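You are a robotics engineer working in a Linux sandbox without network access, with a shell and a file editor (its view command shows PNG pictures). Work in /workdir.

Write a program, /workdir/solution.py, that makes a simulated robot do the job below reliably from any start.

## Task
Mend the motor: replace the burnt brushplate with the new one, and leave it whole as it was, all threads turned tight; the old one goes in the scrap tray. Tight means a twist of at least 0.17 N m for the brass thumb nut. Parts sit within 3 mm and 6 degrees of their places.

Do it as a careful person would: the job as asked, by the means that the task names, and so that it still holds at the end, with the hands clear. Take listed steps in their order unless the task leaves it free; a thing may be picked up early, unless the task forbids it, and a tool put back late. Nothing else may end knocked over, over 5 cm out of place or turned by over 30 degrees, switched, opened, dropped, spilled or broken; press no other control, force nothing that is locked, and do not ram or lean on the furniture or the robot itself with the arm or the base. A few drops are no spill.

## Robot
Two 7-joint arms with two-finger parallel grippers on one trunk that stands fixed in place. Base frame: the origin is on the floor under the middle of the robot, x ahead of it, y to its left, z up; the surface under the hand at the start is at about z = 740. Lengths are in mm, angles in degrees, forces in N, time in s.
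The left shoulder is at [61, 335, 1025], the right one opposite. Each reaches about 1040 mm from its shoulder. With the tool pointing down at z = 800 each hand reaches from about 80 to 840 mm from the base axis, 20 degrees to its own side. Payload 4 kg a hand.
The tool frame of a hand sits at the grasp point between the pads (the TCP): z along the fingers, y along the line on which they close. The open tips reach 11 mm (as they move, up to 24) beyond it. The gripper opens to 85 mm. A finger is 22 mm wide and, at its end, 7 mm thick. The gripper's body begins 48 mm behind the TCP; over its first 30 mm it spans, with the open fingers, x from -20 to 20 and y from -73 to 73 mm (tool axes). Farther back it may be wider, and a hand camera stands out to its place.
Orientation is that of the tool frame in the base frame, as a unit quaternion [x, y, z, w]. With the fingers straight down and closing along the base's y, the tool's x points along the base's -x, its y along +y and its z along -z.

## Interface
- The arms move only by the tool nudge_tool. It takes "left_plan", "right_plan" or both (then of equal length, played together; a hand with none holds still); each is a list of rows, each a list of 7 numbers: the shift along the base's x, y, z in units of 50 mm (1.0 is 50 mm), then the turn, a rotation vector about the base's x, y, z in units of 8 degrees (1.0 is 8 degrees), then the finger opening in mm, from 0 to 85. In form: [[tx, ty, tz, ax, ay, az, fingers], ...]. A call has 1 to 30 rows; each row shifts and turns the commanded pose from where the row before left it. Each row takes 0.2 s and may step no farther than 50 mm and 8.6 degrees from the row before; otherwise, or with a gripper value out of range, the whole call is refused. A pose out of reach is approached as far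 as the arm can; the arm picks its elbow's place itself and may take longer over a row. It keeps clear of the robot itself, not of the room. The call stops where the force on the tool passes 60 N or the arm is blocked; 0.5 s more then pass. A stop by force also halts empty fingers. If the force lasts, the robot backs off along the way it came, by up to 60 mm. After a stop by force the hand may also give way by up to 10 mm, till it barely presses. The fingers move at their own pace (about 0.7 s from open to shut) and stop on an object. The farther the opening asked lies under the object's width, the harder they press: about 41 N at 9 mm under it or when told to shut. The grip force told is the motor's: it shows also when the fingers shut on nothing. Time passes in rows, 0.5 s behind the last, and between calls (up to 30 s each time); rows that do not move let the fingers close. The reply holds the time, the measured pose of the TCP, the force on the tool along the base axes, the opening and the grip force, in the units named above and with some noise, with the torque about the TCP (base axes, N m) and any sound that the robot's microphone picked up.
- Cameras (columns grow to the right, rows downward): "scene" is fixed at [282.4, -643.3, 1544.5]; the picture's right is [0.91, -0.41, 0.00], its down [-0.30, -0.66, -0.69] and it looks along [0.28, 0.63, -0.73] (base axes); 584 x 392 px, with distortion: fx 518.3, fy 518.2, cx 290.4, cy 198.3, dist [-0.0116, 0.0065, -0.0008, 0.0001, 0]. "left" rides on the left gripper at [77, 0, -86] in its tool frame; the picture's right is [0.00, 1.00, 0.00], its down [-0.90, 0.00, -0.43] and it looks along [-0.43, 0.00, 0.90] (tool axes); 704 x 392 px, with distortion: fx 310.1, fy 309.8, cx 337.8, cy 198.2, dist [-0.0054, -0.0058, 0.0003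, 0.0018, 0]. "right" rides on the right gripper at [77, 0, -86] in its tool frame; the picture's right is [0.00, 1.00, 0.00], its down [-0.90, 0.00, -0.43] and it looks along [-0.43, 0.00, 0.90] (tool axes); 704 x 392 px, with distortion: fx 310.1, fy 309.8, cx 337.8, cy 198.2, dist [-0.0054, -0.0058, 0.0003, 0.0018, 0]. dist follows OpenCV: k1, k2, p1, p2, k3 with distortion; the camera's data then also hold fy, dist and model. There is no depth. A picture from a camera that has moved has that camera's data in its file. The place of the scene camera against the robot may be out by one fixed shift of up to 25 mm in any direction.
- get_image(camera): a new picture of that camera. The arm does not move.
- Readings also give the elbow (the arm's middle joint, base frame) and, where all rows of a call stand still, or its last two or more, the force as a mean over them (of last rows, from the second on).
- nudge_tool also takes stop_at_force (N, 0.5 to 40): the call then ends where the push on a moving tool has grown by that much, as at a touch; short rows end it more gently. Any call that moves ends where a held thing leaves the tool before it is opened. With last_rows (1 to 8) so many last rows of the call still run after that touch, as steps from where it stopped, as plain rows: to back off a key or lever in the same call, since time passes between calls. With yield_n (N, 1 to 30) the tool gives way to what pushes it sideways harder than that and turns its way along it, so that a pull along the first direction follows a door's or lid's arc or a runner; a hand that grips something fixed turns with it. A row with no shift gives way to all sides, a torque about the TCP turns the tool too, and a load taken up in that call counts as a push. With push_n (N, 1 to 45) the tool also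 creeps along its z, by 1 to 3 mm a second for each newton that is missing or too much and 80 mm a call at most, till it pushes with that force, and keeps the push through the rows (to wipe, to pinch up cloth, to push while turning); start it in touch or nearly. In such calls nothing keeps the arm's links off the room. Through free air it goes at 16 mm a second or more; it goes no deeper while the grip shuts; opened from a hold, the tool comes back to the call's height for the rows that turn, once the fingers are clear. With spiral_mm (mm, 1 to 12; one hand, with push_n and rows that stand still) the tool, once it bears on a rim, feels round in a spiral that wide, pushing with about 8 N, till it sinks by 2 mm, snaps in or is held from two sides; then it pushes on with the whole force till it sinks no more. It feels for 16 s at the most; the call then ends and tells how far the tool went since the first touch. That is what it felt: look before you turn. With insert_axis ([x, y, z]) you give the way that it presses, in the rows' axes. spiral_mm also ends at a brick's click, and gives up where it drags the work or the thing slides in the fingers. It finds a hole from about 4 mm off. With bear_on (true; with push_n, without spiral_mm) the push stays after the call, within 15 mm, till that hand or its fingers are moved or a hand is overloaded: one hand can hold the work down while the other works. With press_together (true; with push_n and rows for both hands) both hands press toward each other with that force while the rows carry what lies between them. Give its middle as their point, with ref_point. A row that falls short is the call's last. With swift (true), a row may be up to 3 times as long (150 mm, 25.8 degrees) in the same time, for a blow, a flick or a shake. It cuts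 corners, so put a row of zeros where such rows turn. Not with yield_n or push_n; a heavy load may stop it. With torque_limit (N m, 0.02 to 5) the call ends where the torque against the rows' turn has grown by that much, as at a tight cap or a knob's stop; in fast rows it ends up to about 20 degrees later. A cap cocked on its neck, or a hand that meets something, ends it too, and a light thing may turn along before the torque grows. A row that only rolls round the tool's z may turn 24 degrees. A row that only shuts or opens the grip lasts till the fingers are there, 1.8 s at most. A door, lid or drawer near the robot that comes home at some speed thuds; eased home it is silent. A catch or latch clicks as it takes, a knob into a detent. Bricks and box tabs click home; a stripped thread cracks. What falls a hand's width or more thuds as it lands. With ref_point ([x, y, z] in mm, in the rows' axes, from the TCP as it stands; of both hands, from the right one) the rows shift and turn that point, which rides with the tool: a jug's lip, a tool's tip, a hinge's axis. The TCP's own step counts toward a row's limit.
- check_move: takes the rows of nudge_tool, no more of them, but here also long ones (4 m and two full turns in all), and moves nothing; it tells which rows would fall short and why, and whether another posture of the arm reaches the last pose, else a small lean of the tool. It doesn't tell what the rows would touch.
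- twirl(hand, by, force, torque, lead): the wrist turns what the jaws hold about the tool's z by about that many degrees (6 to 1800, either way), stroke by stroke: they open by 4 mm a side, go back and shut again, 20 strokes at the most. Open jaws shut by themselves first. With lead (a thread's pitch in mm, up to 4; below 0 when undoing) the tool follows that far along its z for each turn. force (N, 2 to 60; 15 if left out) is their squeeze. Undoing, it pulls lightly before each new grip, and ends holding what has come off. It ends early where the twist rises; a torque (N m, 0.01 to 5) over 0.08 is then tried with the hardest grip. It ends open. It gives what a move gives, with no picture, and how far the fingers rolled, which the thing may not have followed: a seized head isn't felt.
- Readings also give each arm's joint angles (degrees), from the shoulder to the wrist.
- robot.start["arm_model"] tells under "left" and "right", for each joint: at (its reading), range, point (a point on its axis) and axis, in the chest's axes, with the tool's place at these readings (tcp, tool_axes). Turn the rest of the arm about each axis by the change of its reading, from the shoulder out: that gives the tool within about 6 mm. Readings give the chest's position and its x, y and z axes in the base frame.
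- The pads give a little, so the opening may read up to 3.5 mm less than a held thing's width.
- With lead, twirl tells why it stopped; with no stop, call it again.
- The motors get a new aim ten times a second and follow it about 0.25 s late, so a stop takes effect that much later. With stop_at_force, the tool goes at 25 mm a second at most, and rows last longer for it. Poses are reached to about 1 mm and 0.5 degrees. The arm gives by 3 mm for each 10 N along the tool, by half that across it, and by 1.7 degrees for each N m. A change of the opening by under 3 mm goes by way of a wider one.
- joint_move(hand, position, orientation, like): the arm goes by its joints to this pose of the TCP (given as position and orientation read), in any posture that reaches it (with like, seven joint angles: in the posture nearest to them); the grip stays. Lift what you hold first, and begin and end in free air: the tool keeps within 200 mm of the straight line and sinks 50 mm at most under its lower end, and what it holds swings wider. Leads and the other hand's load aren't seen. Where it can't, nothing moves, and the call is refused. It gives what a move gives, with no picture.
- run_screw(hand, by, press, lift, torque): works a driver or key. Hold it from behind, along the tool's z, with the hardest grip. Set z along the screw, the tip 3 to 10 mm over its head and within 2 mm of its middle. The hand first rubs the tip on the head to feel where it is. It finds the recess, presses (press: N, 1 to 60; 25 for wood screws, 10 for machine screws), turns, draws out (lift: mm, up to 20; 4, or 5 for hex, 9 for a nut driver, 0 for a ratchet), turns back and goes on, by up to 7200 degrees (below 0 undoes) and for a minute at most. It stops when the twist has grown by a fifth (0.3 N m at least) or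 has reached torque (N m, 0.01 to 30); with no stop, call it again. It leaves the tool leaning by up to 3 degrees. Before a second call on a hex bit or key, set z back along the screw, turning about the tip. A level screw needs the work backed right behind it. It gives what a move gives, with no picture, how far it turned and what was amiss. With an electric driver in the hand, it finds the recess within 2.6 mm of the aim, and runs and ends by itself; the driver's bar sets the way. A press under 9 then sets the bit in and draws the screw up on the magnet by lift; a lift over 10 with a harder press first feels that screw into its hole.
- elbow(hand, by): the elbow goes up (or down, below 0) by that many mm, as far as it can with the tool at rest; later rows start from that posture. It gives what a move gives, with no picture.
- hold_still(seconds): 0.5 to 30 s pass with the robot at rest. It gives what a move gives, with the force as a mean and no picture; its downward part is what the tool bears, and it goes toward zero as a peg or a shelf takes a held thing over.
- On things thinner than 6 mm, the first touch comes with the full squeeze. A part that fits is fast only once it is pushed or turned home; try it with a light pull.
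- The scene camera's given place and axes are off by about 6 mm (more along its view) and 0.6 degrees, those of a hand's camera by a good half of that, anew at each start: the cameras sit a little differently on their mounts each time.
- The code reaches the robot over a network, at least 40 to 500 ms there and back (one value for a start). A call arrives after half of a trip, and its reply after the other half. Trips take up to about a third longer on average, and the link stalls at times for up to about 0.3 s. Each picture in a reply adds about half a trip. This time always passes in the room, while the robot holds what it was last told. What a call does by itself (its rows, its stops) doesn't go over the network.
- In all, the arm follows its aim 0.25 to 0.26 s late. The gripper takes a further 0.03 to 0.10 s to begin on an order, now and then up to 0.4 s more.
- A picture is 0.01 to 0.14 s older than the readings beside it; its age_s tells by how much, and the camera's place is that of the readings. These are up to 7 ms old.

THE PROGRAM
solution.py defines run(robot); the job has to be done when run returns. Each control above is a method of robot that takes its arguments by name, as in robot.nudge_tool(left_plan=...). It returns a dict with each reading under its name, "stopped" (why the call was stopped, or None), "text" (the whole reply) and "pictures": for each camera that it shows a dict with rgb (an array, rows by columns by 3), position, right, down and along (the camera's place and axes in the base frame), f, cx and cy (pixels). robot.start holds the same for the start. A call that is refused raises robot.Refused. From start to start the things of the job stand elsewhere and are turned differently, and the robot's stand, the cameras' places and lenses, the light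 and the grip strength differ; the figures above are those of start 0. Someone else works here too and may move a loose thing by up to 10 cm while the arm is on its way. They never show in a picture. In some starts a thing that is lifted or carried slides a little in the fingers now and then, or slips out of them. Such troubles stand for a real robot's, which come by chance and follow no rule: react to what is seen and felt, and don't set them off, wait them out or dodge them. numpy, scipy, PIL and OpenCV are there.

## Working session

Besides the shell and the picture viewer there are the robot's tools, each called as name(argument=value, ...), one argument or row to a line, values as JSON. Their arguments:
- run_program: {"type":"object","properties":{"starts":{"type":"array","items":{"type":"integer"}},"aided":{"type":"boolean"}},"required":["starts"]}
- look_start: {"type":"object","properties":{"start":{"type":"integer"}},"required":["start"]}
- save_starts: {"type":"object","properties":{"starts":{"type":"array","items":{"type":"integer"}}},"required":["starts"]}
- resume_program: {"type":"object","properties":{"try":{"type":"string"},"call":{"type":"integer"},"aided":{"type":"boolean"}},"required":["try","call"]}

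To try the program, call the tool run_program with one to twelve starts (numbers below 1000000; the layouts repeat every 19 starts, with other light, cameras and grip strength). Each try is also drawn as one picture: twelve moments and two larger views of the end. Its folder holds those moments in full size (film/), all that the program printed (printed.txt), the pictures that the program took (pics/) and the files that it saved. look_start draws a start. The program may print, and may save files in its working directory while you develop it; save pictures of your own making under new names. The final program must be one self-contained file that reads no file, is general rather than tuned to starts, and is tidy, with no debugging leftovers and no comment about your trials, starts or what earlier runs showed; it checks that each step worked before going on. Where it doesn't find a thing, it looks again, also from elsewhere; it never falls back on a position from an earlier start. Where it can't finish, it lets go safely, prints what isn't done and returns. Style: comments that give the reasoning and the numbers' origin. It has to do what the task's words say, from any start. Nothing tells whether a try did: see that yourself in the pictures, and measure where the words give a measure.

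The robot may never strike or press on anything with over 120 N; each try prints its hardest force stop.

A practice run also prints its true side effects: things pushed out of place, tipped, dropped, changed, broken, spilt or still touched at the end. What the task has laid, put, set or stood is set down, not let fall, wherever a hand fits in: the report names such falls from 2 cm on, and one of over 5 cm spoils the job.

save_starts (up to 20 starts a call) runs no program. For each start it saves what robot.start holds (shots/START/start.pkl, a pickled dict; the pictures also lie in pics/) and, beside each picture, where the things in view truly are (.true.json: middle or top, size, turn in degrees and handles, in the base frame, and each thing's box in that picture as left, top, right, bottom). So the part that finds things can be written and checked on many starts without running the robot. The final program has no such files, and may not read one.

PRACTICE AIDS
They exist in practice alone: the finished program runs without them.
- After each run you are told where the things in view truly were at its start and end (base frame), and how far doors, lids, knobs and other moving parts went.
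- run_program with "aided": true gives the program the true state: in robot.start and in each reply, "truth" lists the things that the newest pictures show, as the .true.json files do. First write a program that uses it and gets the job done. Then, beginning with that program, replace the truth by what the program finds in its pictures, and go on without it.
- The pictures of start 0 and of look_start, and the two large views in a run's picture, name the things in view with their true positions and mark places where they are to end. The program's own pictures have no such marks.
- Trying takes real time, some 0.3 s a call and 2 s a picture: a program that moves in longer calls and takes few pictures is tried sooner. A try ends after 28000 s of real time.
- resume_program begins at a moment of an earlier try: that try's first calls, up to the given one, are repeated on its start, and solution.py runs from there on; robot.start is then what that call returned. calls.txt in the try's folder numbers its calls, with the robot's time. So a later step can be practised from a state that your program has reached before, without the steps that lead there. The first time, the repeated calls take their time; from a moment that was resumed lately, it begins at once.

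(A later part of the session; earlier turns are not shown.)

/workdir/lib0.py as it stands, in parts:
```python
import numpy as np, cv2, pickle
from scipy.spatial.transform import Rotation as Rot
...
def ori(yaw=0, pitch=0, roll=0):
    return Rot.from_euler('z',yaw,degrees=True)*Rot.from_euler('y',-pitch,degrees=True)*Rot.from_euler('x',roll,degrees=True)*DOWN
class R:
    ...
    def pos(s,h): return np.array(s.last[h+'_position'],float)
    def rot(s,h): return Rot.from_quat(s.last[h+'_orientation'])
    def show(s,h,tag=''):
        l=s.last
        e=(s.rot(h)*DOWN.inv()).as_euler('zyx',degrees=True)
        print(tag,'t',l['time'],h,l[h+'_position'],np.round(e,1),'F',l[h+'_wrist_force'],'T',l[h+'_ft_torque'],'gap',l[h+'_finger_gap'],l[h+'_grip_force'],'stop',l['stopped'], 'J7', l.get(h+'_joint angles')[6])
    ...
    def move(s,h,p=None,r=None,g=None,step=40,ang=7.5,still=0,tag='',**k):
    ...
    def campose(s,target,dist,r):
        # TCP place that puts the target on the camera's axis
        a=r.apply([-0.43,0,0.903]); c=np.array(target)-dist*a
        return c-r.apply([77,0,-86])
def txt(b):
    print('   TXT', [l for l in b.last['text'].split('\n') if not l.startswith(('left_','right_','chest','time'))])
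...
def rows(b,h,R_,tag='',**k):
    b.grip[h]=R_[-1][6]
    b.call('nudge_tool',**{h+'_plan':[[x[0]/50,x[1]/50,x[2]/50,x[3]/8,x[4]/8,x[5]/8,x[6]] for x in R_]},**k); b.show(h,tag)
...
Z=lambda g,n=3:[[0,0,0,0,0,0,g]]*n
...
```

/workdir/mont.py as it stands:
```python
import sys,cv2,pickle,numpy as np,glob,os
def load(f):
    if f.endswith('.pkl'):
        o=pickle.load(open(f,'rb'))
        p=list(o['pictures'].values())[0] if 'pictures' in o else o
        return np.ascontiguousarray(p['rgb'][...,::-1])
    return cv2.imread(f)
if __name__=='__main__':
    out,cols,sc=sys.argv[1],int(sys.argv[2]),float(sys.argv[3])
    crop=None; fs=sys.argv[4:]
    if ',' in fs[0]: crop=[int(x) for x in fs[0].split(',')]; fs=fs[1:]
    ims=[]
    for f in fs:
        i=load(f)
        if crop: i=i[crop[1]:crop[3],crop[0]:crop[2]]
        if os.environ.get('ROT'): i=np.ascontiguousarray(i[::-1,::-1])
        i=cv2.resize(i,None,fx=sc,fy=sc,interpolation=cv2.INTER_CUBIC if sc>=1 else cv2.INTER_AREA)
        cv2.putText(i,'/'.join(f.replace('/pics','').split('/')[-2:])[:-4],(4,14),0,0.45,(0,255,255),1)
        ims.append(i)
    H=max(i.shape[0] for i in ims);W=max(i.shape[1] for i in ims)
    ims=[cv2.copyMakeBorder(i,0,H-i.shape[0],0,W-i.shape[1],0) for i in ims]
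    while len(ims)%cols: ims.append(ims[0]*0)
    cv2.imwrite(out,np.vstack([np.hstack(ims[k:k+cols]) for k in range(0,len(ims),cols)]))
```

View /workdir/v/a.png

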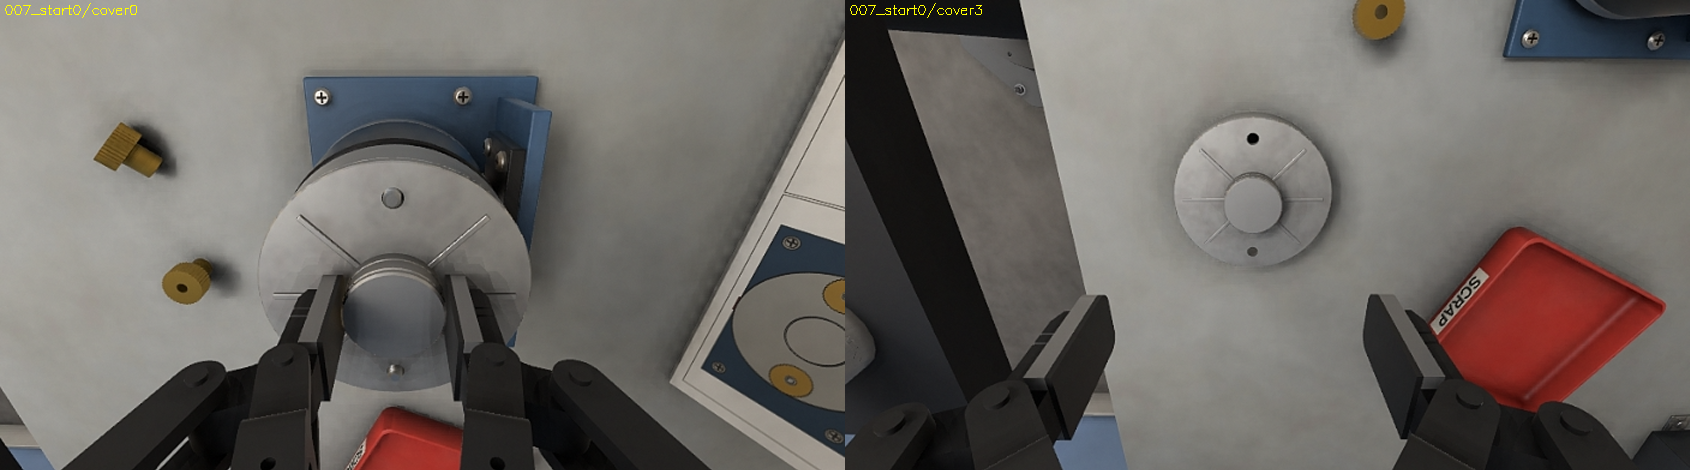

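```bash
cd /workdir; tail -1 runs/007_start0/calls.txt; cat > body.py <<'EOF'
def tr(b,h,key,name=None):
    b.pic(h,name); print('      ',[(t['name'],t['centre'],t['yaw'],t['tilt']) for t in b.last['truth'] if key in t['name']])
    b.last=b.keep
_call=R.call
def call(s,name,**k):
    s.keep=_call(s,name,**k); return s.keep
R.call=call
def pic(s,c,name=None):
    o=s.r.get_image(camera=c)
    o['state']={k:v for k,v in s.keep.items() if k not in('pictures','truth')}
    if name: pickle.dump(o,open(name+'.pkl','wb'))
    s.last=dict(s.keep,truth=o.get('truth'))
R.pic=pic
def run(robot):
    b=R(robot); h='right'; b.grip[h]=36
    b.move(h,[635,-50,885],ori(-90),still=2)
    cmd=b.pos(h).copy()
    def st(d,n=1,still=0,tag=''):
        nonlocal cmd
        b.call('nudge_tool',right_plan=[[d[0]/50/n,d[1]/50/n,d[2]/50/n,0,0,0,36]]*n+[[0,0,0,0,0,0,36]]*still)
        cmd=cmd+d; print(tag,d,n,still,'err',np.round(b.pos(h)-cmd,1),np.round((b.rot(h)*ori(-90).inv()).as_rotvec(degrees=True),1))
    st([0,0,0],1,4)
    for i in range(6): st([0.3,0,0])
    for i in range(6): st([-0.3,0,0])
    for i in range(5): st([0,0.3,0])
    for i in range(5): st([0,-0.3,0])
    for i in range(6): st([0,0,-1])
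    st([0,0,0],1,10)
    for i in range(2): st([0,0,6],3); st([0,0,-6],3)
    for i in range(2): st([0,0,6],12); st([0,0,-6],12)
    b.pic(h,'disc0')
    b.move(h,[635,-50,856.5],ori(-90),step=3,stop_at_force=4)
    rows(b,h,Z(0,2),'shut'); tr(b,h,'disc','disc1')
    rows(b,h,[[0,0,2,0,0,0,0]]*12+Z(0),'lift',stop_at_force=15); tr(b,h,'disc','disc2')
    b.move(h,[430,-90,880]); b.move(h,[430,-90,775],still=2); tr(b,h,'disc','disc3')
    b.move(h,[430,-90,760],ori(-90),step=1.5,stop_at_force=3,tag='down')
    rows(b,h,Z(36,2),'open')
    b.move(h,[430,-90,810],g=36);tr(b,h,'disc','disc4')
    b.move(h,[430,-90,880],g=80)
    b.move(h,[635,-50,880],ori(-45)); tr(b,h,'burnt','old0')
    b.move(h,[635,-50,836.5],ori(-45),step=4,stop_at_force=4); tr(b,h,'burnt','old1')
    rows(b,h,Z(0,2),'shut'); tr(b,h,'burnt','old2')
    rows(b,h,[[0,0,2,0,0,0,0]]*10+Z(0),'lift',stop_at_force=15); tr(b,h,'burnt')
    rows(b,h,[[0,0,2,0,0,0,0]]*10+Z(0),'lift',stop_at_force=15); tr(b,h,'burnt','old3')
    b.move(h,[656,-320,880]); b.move(h,[656,-320,780],still=2)
    b.move(h,[656,-320,755],ori(-45),step=1.5,stop_at_force=3,tag='down')
    rows(b,h,Z(80,2),'open')
    b.move(h,[656,-320,880]); tr(b,h,'burnt','old4')
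    for i,r in enumerate([ori(-90,0),ori(0,35)]):
        b.move(h,b.campose([635,-50,815],170,r),r)
        b.pic(h,f'bare{i}')
    b.move(h,[600,0,900],ori(0))
    b.move(h,[519,130,880],ori(7)); b.move(h,[519,130,800],ori(7)); tr(b,h,'new','new0')
    b.move(h,[519,130,761.5],ori(7),step=4,stop_at_force=4)
    rows(b,h,Z(0,2),'shut'); tr(b,h,'new','new1')
    b.move(h,[519,130,875],step=20); tr(b,h,'new','new2')
    b.move(h,[635,-50,875],ori(-45)); tr(b,h,'new','new3')
EOF
cat lib0.py body.py > solution.py
```

```text
116 473.9 s nudge_tool
```

resume_program(
  try="007_start0",
  call=116,
  aided=true,
)

```text
start 0: the program ran to its end; ended at 609 s after 84 calls; force stops 0; side effects: mend plate is still touched; picture: runs/008_start0/film.png
truly, at the start (base frame, mm): new brushplate middle [519.0, 130.0, 747.0], turned -38.0 degrees; motor end cover middle [635.0, -50.0, 831.0], turned -90.0 degrees; brass thumb nut middle [635.0, -12.0, 850.0], turned -90.0 degrees; brass thumb nut middle [635.0, -88.0, 850.0], turned -90.0 degrees; scrap tray top [656.0, -320.0, 744.0], turned -116.0 degrees
truly, at the end (base frame, mm): new brushplate middle [636.0, -51.0, 863.0], turned -90.0 degrees; insulating disc middle [430.0, -89.0, 745.0], turned -89.0 degrees; motor end cover middle [428.0, -201.0, 759.0], turned -90.0 degrees; brass thumb nut middle [485.0, -19.0, 751.0], turned 48.0 degrees; brass thumb nut middle [501.0, -99.0, 753.0], turned -70.0 degrees; burnt brushplate middle [655.0, -321.0, 751.0], turned -90.0 degrees; scrap tray top [656.0, -320.0, 744.0], turned -116.0 degrees; scrap tray middle [656.0, -320.0, 752.0], turned -116.0 degrees; motor leaflet middle [959.0, 1.0, 873.0], turned -95.0 degrees; white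 loom plug middle [769.0, -460.0, 748.0], turned -90.0 degrees
.0, 843.0], -90.0, 0)]
lift t 570.3 right [636.3, -50.3, 876.4] [-45.4  -0.2   0.2] F [0.2, 0.1, -0.9] T [-0.01, -0.01, 0.0] gap 68.0 40.8 stop None J7 86.2
       [('burnt brushplate', [636.0, -50.0, 862.0], -90.0, 0)]
 t 573.2 right [656.8, -317.9, 877.4] [-45.2  -0.1  -0. ] F [0.5, 0.6, -0.4] T [-0.08, -0.04, -0.04] gap 68.0 41.1 stop None J7 104.8
 t 575.1 right [655.9, -319.7, 781.7] [-45.3  -0.2  -0.2] F [0.8, 0.0, -0.9] T [-0.03, 0.01, -0.04] gap 68.0 41.0 stop None J7 101.0
down t 578.8 right [655.0, -321.2, 765.7] [-45.2  -0.2   0.2] F [-0.1, -0.2, 1.0] T [0.06, 0.04, 0.01] gap 68.0 40.7 stop stopped in row 14 (right hand): the force on the tool changed by as much as was asked; the commanded pose now lies on the row's line, as far along as the tool got J7 100.8
open t 580.3 right [655.1, -321.2, 765.7] [-45.2  -0.2   0.2] F [-0.5, 1.0, -0.2] T [0.02, 0.01, 0.0] gap 80.6 0.1 stop None J7 100.8
 t 581.8 right [654.1, -321.6, 880.0] [-45.2  -0.3   0.1] F [0.0, -0.7, -1.2] T [0.03, 0.02, 0.01] gap 80.6 0.1 stop None J7 104.9
       [('burnt brushplate', [655.0, -321.0, 751.0], -90.0, 0)]
 t 584.7 right [637.8, -53.5, 881.1] [-90.    0.4   0.1] F [0.1, -0.1, 0.0] T [0.07, 0.04, 0.0] gap 80.6 0.1 stop None J7 45.5
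 t 588.8 right [599.3, -49.7, 873.6] [  0.5 -35.2   0.5] F [0.0, 0.4, 0.2] T [0.01, -0.02, 0.01] gap 80.6 0.0 stop None J7 76.3
 t 591.5 right [598.7, 0.2, 899.9] [ 0.1  0.2 -0.1] F [0.4, -0.1, 0.5] T [-0.01, 0.03, 0.02] gap 80.6 0.1 stop None J7 125.0
 t 594.1 right [521.0, 130.6, 880.0] [ 6.7  0.  -0. ] F [0.3, 0.3, -0.2] T [0.0, 0.0, 0.0] gap 80.6 0.1 stop None J7 119.9
 t 596.4 right [518.8, 130.4, 800.7] [7.2 0.  0.1] F [0.7, 0.3, -0.2] T [-0.02, 0.01, -0.02] gap 80.6 0.0 stop None J7 117.4
       [('new brushplate', [519.0, 130.0, 747.0], -38.0, 0)]
 t 600.1 right [517.5, 130.2, 760.5] [7.1 0.  0.1] F [-0.4, 0.4, -0.4] T [-0.02, 0.02, -0.01] gap 80.6 0.1 stop None J7 116.1
shut t 601.8 right [517.7, 130.5, 761.6] [ 7.1  0.1 -0.4] F [1.3, 0.1, -0.6] T [0.02, -0.07, 0.02] gap 68.1 40.2 stop None J7 116.3
       [('new brushplate', [519.0, 131.0, 748.0], -38.0, 0)]
 t 605.3 right [519.1, 128.5, 873.5] [ 7.1  0.1 -0.4] F [-0.5, -0.5, -0.1] T [-0.02, 0.0, 0.01] gap 68.1 40.5 stop None J7 120.0
       [('new brushplate', [521.0, 129.0, 860.0], -38.0, 0)]
 t 608.1 right [635.2, -50.0, 876.5] [-44.9  -0.    0.1] F [0.3, 0.9, -0.4] T [-0.01, 0.01, -0.03] gap 68.1 40.4 stop None J7 87.8
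       [('new brushplate', [636.0, -51.0, 862.0], -90.0, 0)]
```

```bash
cd /workdir; D=$(ls -d runs/* | tail -1); echo $D; cat $D/printed.txt | cut -c1-175 | head -75; python3 mont.py v/a.png 4 1.25 150,40,530,372 $D/disc[24].pkl $D/old[0124].pkl $D/bare*.pkl $D/new*.pkl
```

```text
runs/008_start0
 t 476.0 right [635.7, -50.0, 885.1] [-89.8   0.    0.2] F [-0.9, 0.6, -0.6] T [0.03, 0.0, 0.03] gap 36.4 0.0 stop None J7 45.6
 [0, 0, 0] 1 4 err [ 0.   0.  -0.1] [0.2 0.  0.2]
 [0.3, 0, 0] 1 0 err [ 0.8 -0.5 -0.2] [0.2 0.  0.2]
 [0.3, 0, 0] 1 0 err [ 0.4 -0.4 -0.3] [0.2 0.  0.2]
 [0.3, 0, 0] 1 0 err [ 0.1 -0.4 -0.3] [0.2 0.  0.2]
 [0.3, 0, 0] 1 0 err [ 0.2  0.5 -0.2] [0.2 0.  0.2]
 [0.3, 0, 0] 1 0 err [-0.1  0.4 -0.2] [0.2 0.  0.2]
 [0.3, 0, 0] 1 0 err [ 0.4 -0.1 -0.2] [0.2 0.  0.2]
 [-0.3, 0, 0] 1 0 err [ 0.8  0.  -0.2] [0.2 0.  0.2]
 [-0.3, 0, 0] 1 0 err [ 1.1  0.  -0.2] [0.2 0.  0.2]
 [-0.3, 0, 0] 1 0 err [ 0.1  0.6 -0.6] [0.2 0.  0.2]
 [-0.3, 0, 0] 1 0 err [ 0.4  0.6 -0.6] [0.2 0.  0.2]
 [-0.3, 0, 0] 1 0 err [ 0.3 -0.3 -0.5] [0.2 0.  0.2]
 [-0.3, 0, 0] 1 0 err [ 0.6 -0.2 -0.5] [0.2 0.  0.2]
 [0, 0.3, 0] 1 0 err [-0.5 -0.3 -0.7] [0.2 0.  0.2]
 [0, 0.3, 0] 1 0 err [-0.4 -0.6 -0.7] [0.2 0.  0.2]
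 [0, 0.3, 0] 1 0 err [-0.2  0.3 -0.4] [0.2 0.  0.2]
 [0, 0.3, 0] 1 0 err [-0.2 -0.1 -0.5] [0.2 0.  0.2]
 [0, 0.3, 0] 1 0 err [ 0.5  0.5 -0.5] [0.2 0.  0.2]
 [0, -0.3, 0] 1 0 err [ 0.6  0.7 -0.5] [0.2 0.  0.2]
 [0, -0.3, 0] 1 0 err [ 0.   0.  -0.5] [0.2 0.  0.2]
 [0, -0.3, 0] 1 0 err [ 0.   0.5 -0.4] [0.2 0.  0.2]
 [0, -0.3, 0] 1 0 err [-0.1  0.8 -0.4] [0.2 0.  0.2]
 [0, -0.3, 0] 1 0 err [-0.3 -0.2 -0.4] [0.2 0.  0.2]
 [0, 0, -1] 1 0 err [-0.4 -0.1 -0.4] [0.2 0.  0.2]
 [0, 0, -1] 1 0 err [-0.2  0.1  0. ] [0.2 0.  0.2]
 [0, 0, -1] 1 0 err [-0.4 -0.1 -0.4] [0.2 0.  0.2]
 [0, 0, -1] 1 0 err [-0.3 -0.2 -0.2] [0.2 0.  0.2]
 [0, 0, -1] 1 0 err [ 0.7 -0.5 -0.9] [0.2 0.  0.2]
 [0, 0, -1] 1 0 err [-0.2 -0.1 -1.2] [0.2 0.  0.2]
 [0, 0, 0] 1 10 err [-0.1 -0.1 -0.9] [0.2 0.  0.2]
 [0, 0, 6] 3 0 err [ 0.1 -0.1 -0.6] [0.2 0.  0.2]
 [0, 0, -6] 3 0 err [-0.1 -0.5 -0.9] [0.2 0.1 0.2]
 [0, 0, 6] 3 0 err [ 0.1  0.  -0.2] [0.2 0.  0.2]
 [0, 0, -6] 3 0 err [-0.5  0.3 -0.4] [0.2 0.  0.2]
 [0, 0, 6] 12 0 err [-0.2  0.9 -0.7] [0.2 0.  0.2]
 [0, 0, -6] 12 0 err [ 0.  -0.1 -0.3] [0.2 0.  0.2]
 [0, 0, 6] 12 0 err [ 0.   0.2 -0.4] [0.2 0.  0.2]
 [0, 0, -6] 12 0 err [ 0.4 -0.1  0.2] [0.2 0.  0.2]
 t 533.8 right [634.6, -49.6, 856.1] [-90.4   0.1   0.1] F [0.0, 0.1, 0.9] T [0.02, 0.03, -0.01] gap 36.4 0.0 stop None J7 43.8
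shut t 535.5 right [634.6, -49.5, 856.1] [-90.4   0.1   0.2] F [0.0, -0.3, -1.0] T [0.0, 0.0, 0.01] gap 19.8 41.4 stop None J7 43.8
       [('insulating disc', [634.0, -50.0, 835.0], -90.0, 0)]
lift t 540.0 right [634.7, -50.4, 880.2] [-90.4   0.1   0.2] F [0.1, 0.4, -0.8] T [-0.01, 0.01, -0.01] gap 19.8 40.7 stop None J7 44.8
       [('insulating disc', [635.0, -51.0, 859.0], -90.0, 0)]
 t 543.4 right [431.3, -89.6, 880.0] [-90.4   0.1   0.1] F [-0.2, 0.0, 0.4] T [0.03, 0.01, -0.02] gap 19.8 40.9 stop None J7 24.3
 t 545.3 right [430.0, -89.7, 775.0] [-90.4   0.1   0.2] F [0.1, 0.0, 0.0] T [-0.02, -0.02, 0.02] gap 19.8 40.9 stop None J7 16.6
       [('insulating disc', [430.0, -90.0, 755.0], -90.0, 0)]
down t 548.5 right [429.7, -89.0, 766.2] [-89.9   0.2  -0.3] F [-0.5, 0.1, 0.0] T [0.04, -0.01, -0.01] gap 19.8 41.0 stop stopped in row 9 (right hand): the force on the tool 
open t 550.7 right [429.3, -89.6, 766.3] [-89.9   0.2  -0.3] F [-0.3, 0.6, -0.8] T [0.01, -0.02, 0.0] gap 35.2 0.1 stop None J7 15.7
 t 552.0 right [429.2, -90.8, 810.1] [-89.8  -0.   -0.2] F [-0.5, 0.6, -0.3] T [-0.01, 0.01, -0.02] gap 35.2 0.0 stop None J7 19.4
       [('insulating disc', [430.0, -89.0, 745.0], -89.0, 0)]
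 t 553.9 right [430.4, -89.8, 879.9] [-89.8  -0.2  -0.1] F [-0.1, -0.2, -0.7] T [-0.02, 0.02, -0.04] gap 80.6 0.0 stop None J7 25.0
 t 556.2 right [634.2, -50.4, 879.9] [-44.8   0.2  -0.2] F [-0.8, -0.2, 0.4] T [-0.02, 0.02, 0.02] gap 80.6 0.2 stop None J7 86.5
       [('burnt brushplate', [635.0, -50.0, 822.0], -90.0, 0)]
 t 559.9 right [636.2, -49.9, 836.3] [-45.4   0.1  -0.2] F [0.3, -0.3, 0.4] T [0.0, 0.04, 0.02] gap 80.6 0.2 stop None J7 84.7
       [('burnt brushplate', [635.0, -50.0, 822.0], -90.0, 0)]
shut t 562.1 right [636.0, -49.9, 836.7] [-45.4  -0.2   0.2] F [0.6, -0.2, 0.1] T [-0.02, 0.02, 0.03] gap 68.0 40.4 stop None J7 84.5
       [('burnt brushplate', [635.0, -49.0, 823.0], -90.0, 0)]
lift t 566.2 right [636.3, -49.6, 856.7] [-45.3  -0.2   0.2] F [0.0, 0.6, -0.9] T [-0.01, 0.0, 0.01] gap 68.0 40.6 stop None J7 85.4
       [('burnt brushplate', [636.0, -49.0, 843.0], -90.0, 0)]
lift t 570.3 right [636.3, -50.3, 876.4] [-45.4  -0.2   0.2] F [0.2, 0.1, -0.9] T [-0.01, -0.01, 0.0] gap 68.0 40.8 stop None J7 86.2
       [('burnt brushplate', [636.0, -50.0, 862.0], -90.0, 0)]
 t 573.2 right [656.8, -317.9, 877.4] [-45.2  -0.1  -0. ] F [0.5, 0.6, -0.4] T [-0.08, -0.04, -0.04] gap 68.0 41.1 stop None J7 104.8
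 t 575.1 right [655.9, -319.7, 781.7] [-45.3  -0.2  -0.2] F [0.8, 0.0, -0.9] T [-0.03, 0.01, -0.04] gap 68.0 41.0 stop None J7 101.0
down t 578.8 right [655.0, -321.2, 765.7] [-45.2  -0.2   0.2] F [-0.1, -0.2, 1.0] T [0.06, 0.04, 0.01] gap 68.0 40.7 stop stopped in row 14 (right hand): the force on the tool
open t 580.3 right [655.1, -321.2, 765.7] [-45.2  -0.2   0.2] F [-0.5, 1.0, -0.2] T [0.02, 0.01, 0.0] gap 80.6 0.1 stop None J7 100.8
 t 581.8 right [654.1, -321.6, 880.0] [-45.2  -0.3   0.1] F [0.0, -0.7, -1.2] T [0.03, 0.02, 0.01] gap 80.6 0.1 stop None J7 104.9
       [('burnt brushplate', [655.0, -321.0, 751.0], -90.0, 0)]
 t 584.7 right [637.8, -53.5, 881.1] [-90.    0.4   0.1] F [0.1, -0.1, 0.0] T [0.07, 0.04, 0.0] gap 80.6 0.1 stop None J7 45.5
 t 588.8 right [599.3, -49.7, 873.6] [  0.5 -35.2   0.5] F [0.0, 0.4, 0.2] T [0.01, -0.02, 0.01] gap 80.6 0.0 stop None J7 76.3
 t 591.5 right [598.7, 0.2, 899.9] [ 0.1  0.2 -0.1] F [0.4, -0.1, 0.5] T [-0.01, 0.03, 0.02] gap 80.6 0.1 stop None J7 125.0
 t 594.1 right [521.0, 130.6, 880.0] [ 6.7  0.  -0. ] F [0.3, 0.3, -0.2] T [0.0, 0.0, 0.0] gap 80.6 0.1 stop None J7 119.9
 t 596.4 right [518.8, 130.4, 800.7] [7.2 0.  0.1] F [0.7, 0.3, -0.2] T [-0.02, 0.01, -0.02] gap 80.6 0.0 stop None J7 117.4
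       [('new brushplate', [519.0, 130.0, 747.0], -38.0, 0)]
 t 600.1 right [517.5, 130.2, 760.5] [7.1 0.  0.1] F [-0.4, 0.4, -0.4] T [-0.02, 0.02, -0.01] gap 80.6 0.1 stop None J7 116.1
```

View /workdir/v/a.png

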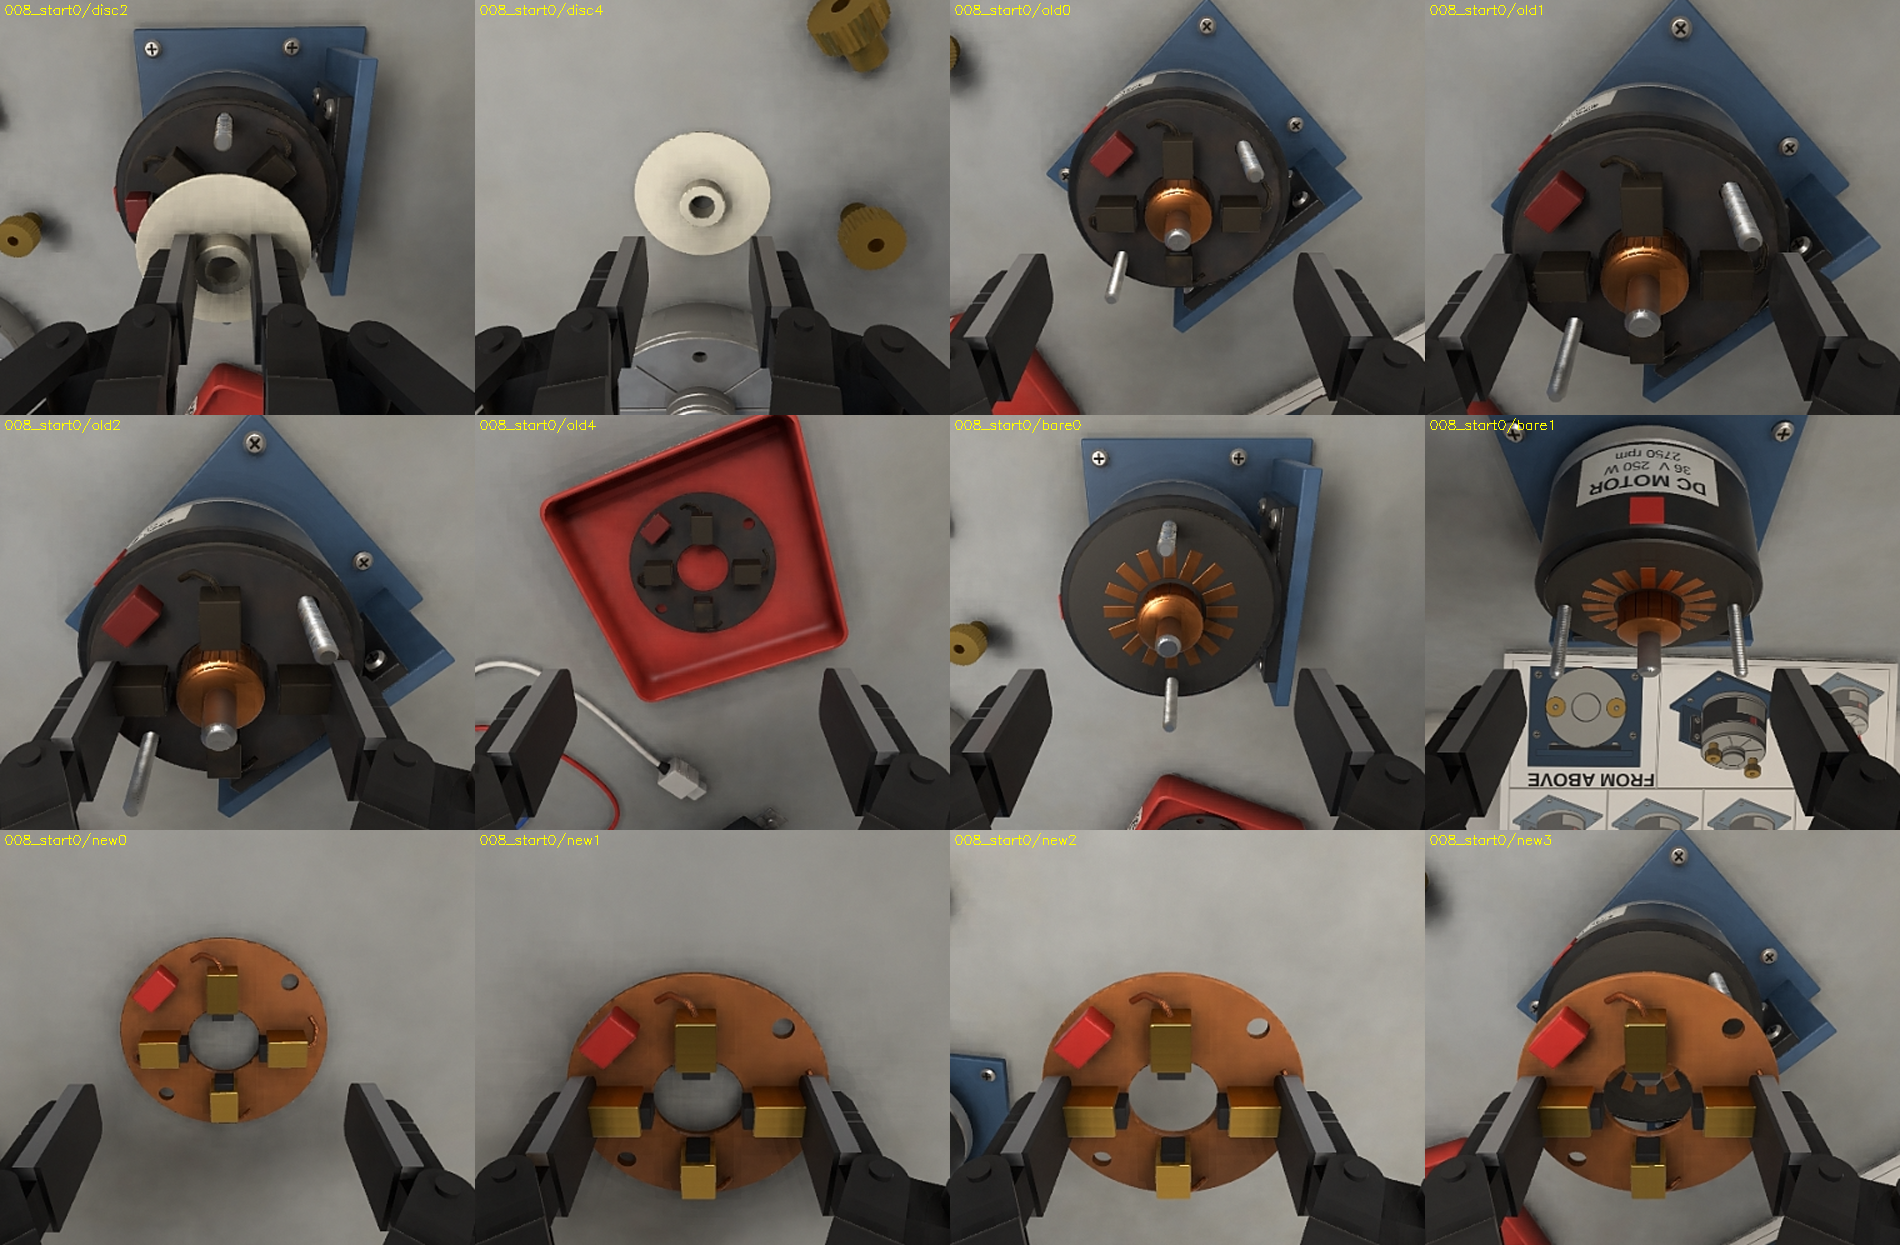

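```bash
cd /workdir; tail -1 runs/008_start0/calls.txt; python3 - <<'EOF'
s=open('body.py').read()
head=s[:s.index('def run(robot)')]
open('lib0.py','a').write(head+'''
class C:
    """commanded-pose tracker"""
    def __init__(s,b,h):
        s.b=b;s.h=h;s.p=b.pos(h).copy();s.r=b.rot(h)
    def go(s,p=None,yaw=None,g=None,step=40,still=0,**k):
        b,h=s.b,s.h
        p=s.p if p is None else np.array(p,float); r=s.r if yaw is None else ori(yaw)
        d=p-s.p; w=(r*s.r.inv()).as_rotvec(degrees=True)
        if g is not None: b.grip[h]=g
        n=int(max(1,np.ceil(np.linalg.norm(d)/step),np.ceil(np.linalg.norm(w)/7.9)))
        rows=[[*(d/n/50),*(w/n/8),b.grip[h]]]*n+[[0,0,0,0,0,0,b.grip[h]]]*still
        while rows:
            b.call('nudge_tool',**{h+'_plan':[list(map(float,x)) for x in rows[:30]]},**k); rows=rows[30:]
            if b.last['stopped']: break
        if b.last['stopped'] and np.linalg.norm(d)>0:
            u=d/np.linalg.norm(d); s.p=s.p+u*((b.pos(h)-s.p)@u)
        else: s.p=p
        s.r=r
        return b.last['stopped']
def scan(c,M,z1,z0,offs,yaw,F=5):
    b,h=c.b,c.h
    for o in offs:
        c.go([M[0]+o[0],M[1]+o[1],z1],yaw+o[2]); p0=b.pos(h)
        st=c.go([M[0]+o[0],M[1]+o[1],z0],step=1.5,stop_at_force=F)
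        print(o,'above',np.round(p0[:2]-M,1),'->',np.round(b.pos(h)-[*M,0],1),'F',b.last[h+'_wrist_force'],'T',b.last[h+'_ft_torque'],'STOP' if st else 'in',b.last[h+'_finger_gap'])
        c.go([*c.p[:2],z1],step=3)
''')
EOF
cat > body.py <<'EOF'
def run(robot):
    b=R(robot); h='right'; b.grip[h]=0; b.keep=robot.start; c=C(b,h)
    M=np.array([634.3,-49.2])
    scan(c,M,872,862,[(0,0,0),(1,0,0),(2,0,0),(3,0,0),(-1,0,0),(-2,0,0),(-3,0,0),(0,1.5,0),(0,2.5,0),(0,-1.5,0),(0,-2.5,0),(0,0,2),(0,0,3.5),(0,0,-2)],-45)
    tr(b,h,'new','new4')
    c.go([*M,872],-45)
    c.go([*M,830],step=2,stop_at_force=5); b.show(h,'down'); txt(b); tr(b,h,'new','new5')
    if b.pos(h)[2]>840: return
    c.go(g=80); c.go([*M,880],step=20); tr(b,h,'new','new6')
    c.go([430,-89.3,880],-90,g=36); c.go([430,-89.3,766.3],step=20); c.go(g=0); tr(b,h,'disc')
    c.go([430,-89,880]); M=np.array([635,-50.]); c.go([*M,880]); tr(b,h,'disc','disc5')
    scan(c,M,877,867,[(0,0,0),(1,0,0),(2,0,0),(3,0,0),(-1,0,0),(-2,0,0),(-3,0,0),(0,1.5,0),(0,-1.5,0)],-90,4)
    c.go([*M,877])
    c.go([*M,850],step=2,stop_at_force=4); b.show(h,'down'); txt(b); tr(b,h,'disc','disc6')
    if b.pos(h)[2]>860: return
    c.go(g=36); c.go([*M,880],step=20); tr(b,h,'disc','disc7')
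    P=[t for t in b.last['truth'] if 'cover' in t['name']][0]['centre'][:2]
    c.go([*P,880],g=56); c.go([*P,810]); tr(b,h,'cover','cover4');c.go([*P,790.5],step=10); c.go(g=0); tr(b,h,'cover','cover5')
    c.go([*P,903]); c.go([*M,903]); tr(b,h,'cover','cover6')
    c.go([*M,876],step=2,stop_at_force=5); b.show(h,'pre'); 
    scan(c,M,876,866,[(0,0,0),(1,0,0),(2,0,0),(3,0,0),(-1,0,0),(-2,0,0),(-3,0,0),(0,1.5,0),(0,-1.5,0),(0,0,2),(0,0,3.5)],-90)
    c.go([*M,876],-90)
    c.go([*M,855],step=2,stop_at_force=6); b.show(h,'down'); txt(b); tr(b,h,'cover','cover7')
    if b.pos(h)[2]>865: return
    c.go(g=50); c.go([*M,900],step=20); tr(b,h,'cover','cover8')
EOF
cat lib0.py body.py > solution.py
```

```text
200 608.5 s get_image
```

resume_program(
  try="008_start0",
  call=200,
  aided=true,
)

```text
start 0: the program ran to its end; ended at 747 s after 86 calls; force stops 0; side effects: mend insulator is still touched; picture: runs/009_start0/film.png
truly, at the start (base frame, mm): new brushplate middle [519.0, 130.0, 747.0], turned -38.0 degrees; motor end cover middle [635.0, -50.0, 831.0], turned -90.0 degrees; brass thumb nut middle [635.0, -12.0, 850.0], turned -90.0 degrees; brass thumb nut middle [635.0, -88.0, 850.0], turned -90.0 degrees; scrap tray top [656.0, -320.0, 744.0], turned -116.0 degrees
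truly, at the end (base frame, mm): new brushplate middle [636.0, -50.0, 822.0], turned -90.0 degrees; insulating disc middle [635.0, -50.0, 841.0], turned -101.0 degrees; motor end cover middle [428.0, -201.0, 759.0], turned -90.0 degrees; brass thumb nut middle [485.0, -19.0, 751.0], turned 48.0 degrees; brass thumb nut middle [501.0, -99.0, 753.0], turned -70.0 degrees; burnt brushplate middle [655.0, -321.0, 751.0], turned -90.0 degrees; scrap tray top [656.0, -320.0, 744.0], turned -116.0 degrees; scrap tray middle [656.0, -320.0, 752.0], turned -116.0 degrees; motor leaflet middle [959.0, 1.0, 873.0], turned -95.0 degrees; white loom plug middle [769.0, -460.0, 748.0], turned -90.0 degrees
-0.3, -0.1] T [0.02, 0.04, 0.0] STOP 67.9
       [('new brushplate', [636.0, -50.0, 859.0], -92.0, 0)]
down t 682.2 right [634.3, -48.6, 836.0] [-45.3  -0.2  -0.1] F [0.0, -0.4, 0.5] T [0.01, 0.09, 0.01] gap 67.9 40.5 stop stopped in row 21 (right hand): the force on the tool changed by as much as was asked; the commanded pose now lies on the row's line, as far along as the tool got J7 86.6
   TXT ["right joints allow a turn about the tool's z of: [300.0, -90.0]", "stopped in row 21 (right hand): the force on the tool changed by as much as was asked; the commanded pose now lies on the row's line, as far along as the tool got"]
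       [('new brushplate', [636.0, -50.0, 823.0], -90.0, 0)]
       [('new brushplate', [636.0, -50.0, 822.0], -90.0, 0)]
       [('insulating disc', [431.0, -90.0, 745.0], -90.0, 0)]
       [('insulating disc', [635.0, -50.0, 859.0], -90.0, 0)]
(0, 0, 0) above [0.2 0.6] -> [2.000e-01 4.000e-01 8.677e+02] F [0.1, -0.6, 0.7] T [0.01, 0.0, 0.0] in 20.2
(1, 0, 0) above [1.4 0.6] -> [6.000e-01 4.000e-01 8.714e+02] F [-0.5, 0.1, -0.4] T [0.01, 0.03, 0.01] STOP 20.2
(2, 0, 0) above [1.9 0.6] -> [3.000e+00 6.000e-01 8.738e+02] F [-0.6, -0.1, 0.4] T [-0.01, 0.02, 0.01] STOP 20.2
(3, 0, 0) above [3.1 0.4] -> [3.300e+00 7.000e-01 8.729e+02] F [-0.8, -0.3, 0.9] T [0.01, 0.0, 0.0] STOP 19.6
(-1, 0, 0) above [0.  0.3] -> [-3.000e-01  6.000e-01  8.669e+02] F [1.1, 1.2, -0.8] T [0.05, -0.04, 0.01] in 19.6
(-2, 0, 0) above [-2.2  1.1] -> [-9.000e-01  8.000e-01  8.699e+02] F [1.4, 1.2, -0.3] T [0.06, -0.03, 0.0] STOP 19.6
(-3, 0, 0) above [-3.5  0.5] -> [-1.400e+00  7.000e-01  8.711e+02] F [1.5, -0.1, 0.8] T [0.05, -0.02, -0.01] STOP 19.6
(0, 1.5, 0) above [-0.2  1.4] -> [3.00e-01 1.70e+00 8.67e+02] F [-1.5, 0.1, -0.3] T [0.01, 0.02, 0.0] in 19.6
(0, -1.5, 0) above [ 0.9 -1.4] -> [-2.000e-01  5.000e-01  8.677e+02] F [-0.6, 2.2, -0.2] T [0.07, 0.01, -0.01] in 19.6
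down t 746.4 right [634.5, -49.5, 861.4] [-89.9  -0.5   0.2] F [1.5, 2.3, -1.0] T [0.02, -0.02, -0.01] gap 19.6 41.0 stop stopped in row 10 (right hand): the force on the tool changed by as much as was asked; the commanded pose now lies on the row's line, as far along as the tool got J7 49.1
   TXT ["right joints allow a turn about the tool's z of: [250.0, -140.0]", "stopped in row 10 (right hand): the force on the tool changed by as much as was asked; the commanded pose now lies on the row's line, as far along as the tool got"]
       [('insulating disc', [635.0, -50.0, 841.0], -101.0, 1)]
```

```bash
cd /workdir; D=$(ls -d runs/* | tail -1); echo $D; cat $D/printed.txt | cut -c1-175 | head -24
```

```text
runs/009_start0
(0, 0, 0) above [ 0.2 -0.7] -> [-4.000e-01  0.000e+00  8.618e+02] F [0.1, -0.1, 0.1] T [-0.02, 0.01, -0.01] in 67.9
(1, 0, 0) above [0.2 0.6] -> [1.000e-01 8.000e-01 8.618e+02] F [-3.1, 0.6, 0.6] T [0.01, 0.05, -0.1] in 67.9
(2, 0, 0) above [2.2 1. ] -> [  2.3   1.  868.8] F [0.0, 0.6, 0.1] T [0.0, 0.01, -0.02] STOP 67.9
(3, 0, 0) above [2.6 0.4] -> [3.500e+00 8.000e-01 8.688e+02] F [0.4, -0.7, 0.8] T [0.05, 0.01, 0.01] STOP 67.9
(-1, 0, 0) above [0.1 0.2] -> [-1.20e+00  4.00e-01  8.62e+02] F [-0.3, 0.2, -0.9] T [0.02, 0.0, 0.04] in 67.9
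(-2, 0, 0) above [-2.2  0.2] -> [ -1.4   0.9 862.6] F [2.5, 0.3, 0.2] T [0.03, -0.05, -0.09] in 67.9
(-3, 0, 0) above [-2.9  0.2] -> [-3.100e+00  4.000e-01  8.689e+02] F [-0.1, -0.7, 0.2] T [0.02, 0.03, 0.0] STOP 67.9
(0, 1.5, 0) above [-0.6  2.2] -> [-6.000e-01  1.400e+00  8.612e+02] F [-0.4, 0.3, 0.3] T [0.02, 0.01, 0.0] in 67.9
(0, 2.5, 0) above [-0.3  2.8] -> [-3.000e-01  3.200e+00  8.688e+02] F [-0.3, -0.1, 1.3] T [0.02, 0.0, 0.0] STOP 67.9
(0, -1.5, 0) above [ 0.  -0.3] -> [-7.000e-01 -1.800e+00  8.689e+02] F [-0.7, -1.1, 0.9] T [0.0, -0.02, -0.01] STOP 67.9
(0, -2.5, 0) above [-0.2 -2.1] -> [ 4.000e-01 -2.100e+00  8.687e+02] F [0.2, 0.7, -0.1] T [0.04, -0.02, 0.04] STOP 67.9
(0, 0, 2) above [0.  0.8] -> [-2.000e-01  7.000e-01  8.686e+02] F [0.2, -0.1, -0.9] T [-0.02, 0.01, 0.0] STOP 67.9
(0, 0, 3.5) above [-0.5  1.8] -> [4.000e-01 9.000e-01 8.687e+02] F [0.2, -0.3, 1.3] T [-0.06, 0.01, -0.01] STOP 67.9
(0, 0, -2) above [-0.9  0.1] -> [-4.000e-01  1.500e+00  8.682e+02] F [-1.0, -0.3, -0.1] T [0.02, 0.04, 0.0] STOP 67.9
       [('new brushplate', [636.0, -50.0, 859.0], -92.0, 0)]
down t 682.2 right [634.3, -48.6, 836.0] [-45.3  -0.2  -0.1] F [0.0, -0.4, 0.5] T [0.01, 0.09, 0.01] gap 67.9 40.5 stop stopped in row 21 (right hand): the force on the tool c
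   TXT ["right joints allow a turn about the tool's z of: [300.0, -90.0]", "stopped in row 21 (right hand): the force on the tool changed by as much as was asked; the commande
       [('new brushplate', [636.0, -50.0, 823.0], -90.0, 0)]
       [('new brushplate', [636.0, -50.0, 822.0], -90.0, 0)]
       [('insulating disc', [431.0, -90.0, 745.0], -90.0, 0)]
       [('insulating disc', [635.0, -50.0, 859.0], -90.0, 0)]
(0, 0, 0) above [0.2 0.6] -> [2.000e-01 4.000e-01 8.677e+02] F [0.1, -0.6, 0.7] T [0.01, 0.0, 0.0] in 20.2
(1, 0, 0) above [1.4 0.6] -> [6.000e-01 4.000e-01 8.714e+02] F [-0.5, 0.1, -0.4] T [0.01, 0.03, 0.01] STOP 20.2
(2, 0, 0) above [1.9 0.6] -> [3.000e+00 6.000e-01 8.738e+02] F [-0.6, -0.1, 0.4] T [-0.01, 0.02, 0.01] STOP 20.2
```

```bash
cd /workdir; tail -1 runs/009_start0/calls.txt; sed -i 's/^import numpy as np, cv2, pickle/import numpy as np, cv2, pickle\nnp.set_printoptions(suppress=True)/; s/,.stop.,l\[.stopped.\],/,"stop",(l["stopped"] or "")[:70],/' lib0.py; cat > body.py <<'EOF'
def run(robot):
    b=R(robot); h='right'; b.grip[h]=0; b.keep=robot.start; c=C(b,h)
    M=np.array([635,-50.])
    c.go([*(c.p[:2]+[0.2,0.4]),850],step=2,stop_at_force=8); b.show(h,'down'); tr(b,h,'disc','disc6')
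    c.go(g=36); c.go([*M,880],step=20); tr(b,h,'disc','disc7')
    P=[t for t in b.last['truth'] if 'cover' in t['name']][0]['centre'][:2]
    c.go([*P,880],-90,g=56); c.go([*P,810]); tr(b,h,'cover','cover4');c.go([*P,790.5],step=10); c.go(g=0); tr(b,h,'cover','cover5')
    c.go([*P,903]); c.go([*M,903]); tr(b,h,'cover','cover6')
    c.go([*M,876],step=2,stop_at_force=5); b.show(h,'pre'); 
    scan(c,M,876,866,[(0,0,0),(1,0,0),(2,0,0),(-1,0,0),(-2,0,0),(0,1.5,0),(0,-1.5,0),(0,0,2)],-90)
    c.go([*M,876],-90)
    c.go([*M,855],step=2,stop_at_force=8); b.show(h,'down'); txt(b); tr(b,h,'cover','cover7')
    if b.pos(h)[2]>865: return
    c.go(g=50); c.go([*M,900],step=20); tr(b,h,'cover','cover8')
    c.go([501,-99,900],0,g=40); c.go([501,-99,800]); tr(b,h,'nut','nut0'); c.go([501,-99,779],step=10); c.go(g=0); tr(b,h,'nut','nut1')
    M=np.array([635,-88.])
    c.go([501,-99,893]); c.go([*M,893],20); tr(b,h,'nut','nut2')
    scan(c,M,890,878,[(0,0,0),(1,0,0),(2,0,0),(3,0,0),(-1,0,0),(-2,0,0),(0,1.5,0),(0,-1.5,0)],20,4)
    c.go([*M,890])
    c.go([*M,878],step=1.5,stop_at_force=5); b.show(h,'on stud'); tr(b,h,'nut','nut3')
    rows(b,h,[[0,0,-1,0,0,0,0]]+[[0,0,-24/360,0,0,-24,0]]*12+Z(0),'turn',torque_limit=0.12); tr(b,h,'nut','nut4')
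    rows(b,h,[[0,0,1,0,0,0,0]]*3+Z(0),'pull'); tr(b,h,'nut')
EOF
cat lib0.py body.py > solution.py
```

```text
286 746.8 s get_image
```

resume_program(
  try="009_start0",
  call=286,
  aided=true,
)

```text
start 0: the program ran to its end; ended at 876 s after 85 calls; force stops 0; side effects: mend nut1 is still touched; picture: runs/010_start0/film.png
truly, at the start (base frame, mm): new brushplate middle [519.0, 130.0, 747.0], turned -38.0 degrees; motor end cover middle [635.0, -50.0, 831.0], turned -90.0 degrees; brass thumb nut middle [635.0, -12.0, 850.0], turned -90.0 degrees; brass thumb nut middle [635.0, -88.0, 850.0], turned -90.0 degrees; scrap tray top [656.0, -320.0, 744.0], turned -116.0 degrees
truly, at the end (base frame, mm): new brushplate middle [635.0, -50.0, 822.0], turned -90.0 degrees; insulating disc middle [635.0, -50.0, 835.0], turned -90.0 degrees; motor end cover middle [635.0, -50.0, 831.0], turned -91.0 degrees; brass thumb nut middle [485.0, -19.0, 751.0], turned 48.0 degrees; brass thumb nut middle [635.0, -88.0, 855.0], turned 18.0 degrees; burnt brushplate middle [655.0, -321.0, 751.0], turned -90.0 degrees; scrap tray top [656.0, -320.0, 744.0], turned -116.0 degrees; scrap tray middle [656.0, -320.0, 752.0], turned -116.0 degrees; motor leaflet middle [959.0, 1.0, 873.0], turned -95.0 degrees; white loom plug middle [769.0, -460.0, 748.0], turned -90.0 degrees
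-90.    0.   -0.2] F [-0.2, -0.2, 0.1] T [-0.03, 0.01, -0.01] gap 36.1 40.7 stop stopped in row 10 (right hand): the force on the tool changed by as mu J7 50.3
   TXT ["right joints allow a turn about the tool's z of: [250.0, -140.0]", "stopped in row 10 (right hand): the force on the tool changed by as much as was asked; the commanded pose now lies on the row's line, as far along as the tool got"]
       [('motor end cover', [635.0, -49.0, 834.0], -90.0, 1)]
       [('motor end cover', [635.0, -50.0, 831.0], -91.0, 0)]
       [('brass thumb nut', [485.0, -19.0, 751.0], 48.0, 70), ('brass thumb nut', [501.0, -99.0, 753.0], -70.0, 0)]
       [('brass thumb nut', [485.0, -19.0, 751.0], 48.0, 70), ('brass thumb nut', [501.0, -100.0, 753.0], -71.0, 0)]
       [('brass thumb nut', [485.0, -19.0, 751.0], 48.0, 70), ('brass thumb nut', [637.0, -90.0, 867.0], -51.0, 0)]
(0, 0, 0) above [ 1.5 -2. ] -> [ -0.2   0.3 882.2] F [1.8, 2.1, 1.6] T [0.02, -0.04, 0.03] STOP 24.3
(1, 0, 0) above [ 1.5 -1.5] -> [  1.3  -1.5 887.4] F [-0.5, -0.5, -0.1] T [0.01, -0.01, -0.01] STOP 24.3
(2, 0, 0) above [ 3.5 -0.4] -> [  3.8  -0.6 887.1] F [0.9, -0.4, 0.1] T [-0.01, 0.02, 0.02] STOP 24.3
(3, 0, 0) above [ 3.5 -0.6] -> [  3.1  -1.1 887.3] F [-0.1, 0.8, 0.9] T [-0.01, 0.0, -0.01] STOP 24.3
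(-1, 0, 0) above [-1.5 -1.2] -> [ -0.2   0.1 885.7] F [2.1, 2.7, -0.2] T [0.05, -0.01, 0.03] STOP 24.1
(-2, 0, 0) above [-1.8 -1.6] -> [ -0.5   0.  885.7] F [1.4, 1.9, -0.9] T [0.04, -0.08, -0.02] STOP 24.1
(0, 1.5, 0) above [0.2 0.6] -> [ -0.3   0.2 885.9] F [-0.5, -0.6, 0.6] T [-0.02, -0.01, 0.01] STOP 24.1
(0, -1.5, 0) above [ 0.1 -1.5] -> [  0.2  -1.3 889.7] F [-0.8, 2.9, 0.7] T [0.1, 0.0, 0.01] STOP 24.1
on stud t 865.7 right [634.7, -88.2, 885.8] [20.2 -0.3  0.1] F [0.6, 0.4, 1.3] T [0.04, -0.01, 0.0] gap 24.1 41.2 stop stopped in row 6 (right hand): the force on the tool changed by as muc J7 153.6
       [('brass thumb nut', [485.0, -19.0, 751.0], 48.0, 70), ('brass thumb nut', [635.0, -88.0, 856.0], -54.0, 0)]
turn t 872.3 right [634.9, -88.3, 885.0] [91.8 -0.1  0.4] F [-1.5, 0.1, 2.8] T [0.06, -0.02, 0.01] gap 24.1 41.1 stop  J7 -84.9
       [('brass thumb nut', [485.0, -19.0, 751.0], 48.0, 70), ('brass thumb nut', [635.0, -88.0, 855.0], 17.0, 0)]
pull t 875.0 right [635.0, -88.3, 885.0] [91.9  0.   0.3] F [-1.8, 1.4, -2.4] T [0.05, -0.07, 0.05] gap 24.1 40.9 stop  J7 -85.0
       [('brass thumb nut', [485.0, -19.0, 751.0], 48.0, 70), ('brass thumb nut', [635.0, -88.0, 855.0], 18.0, 0)]
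```

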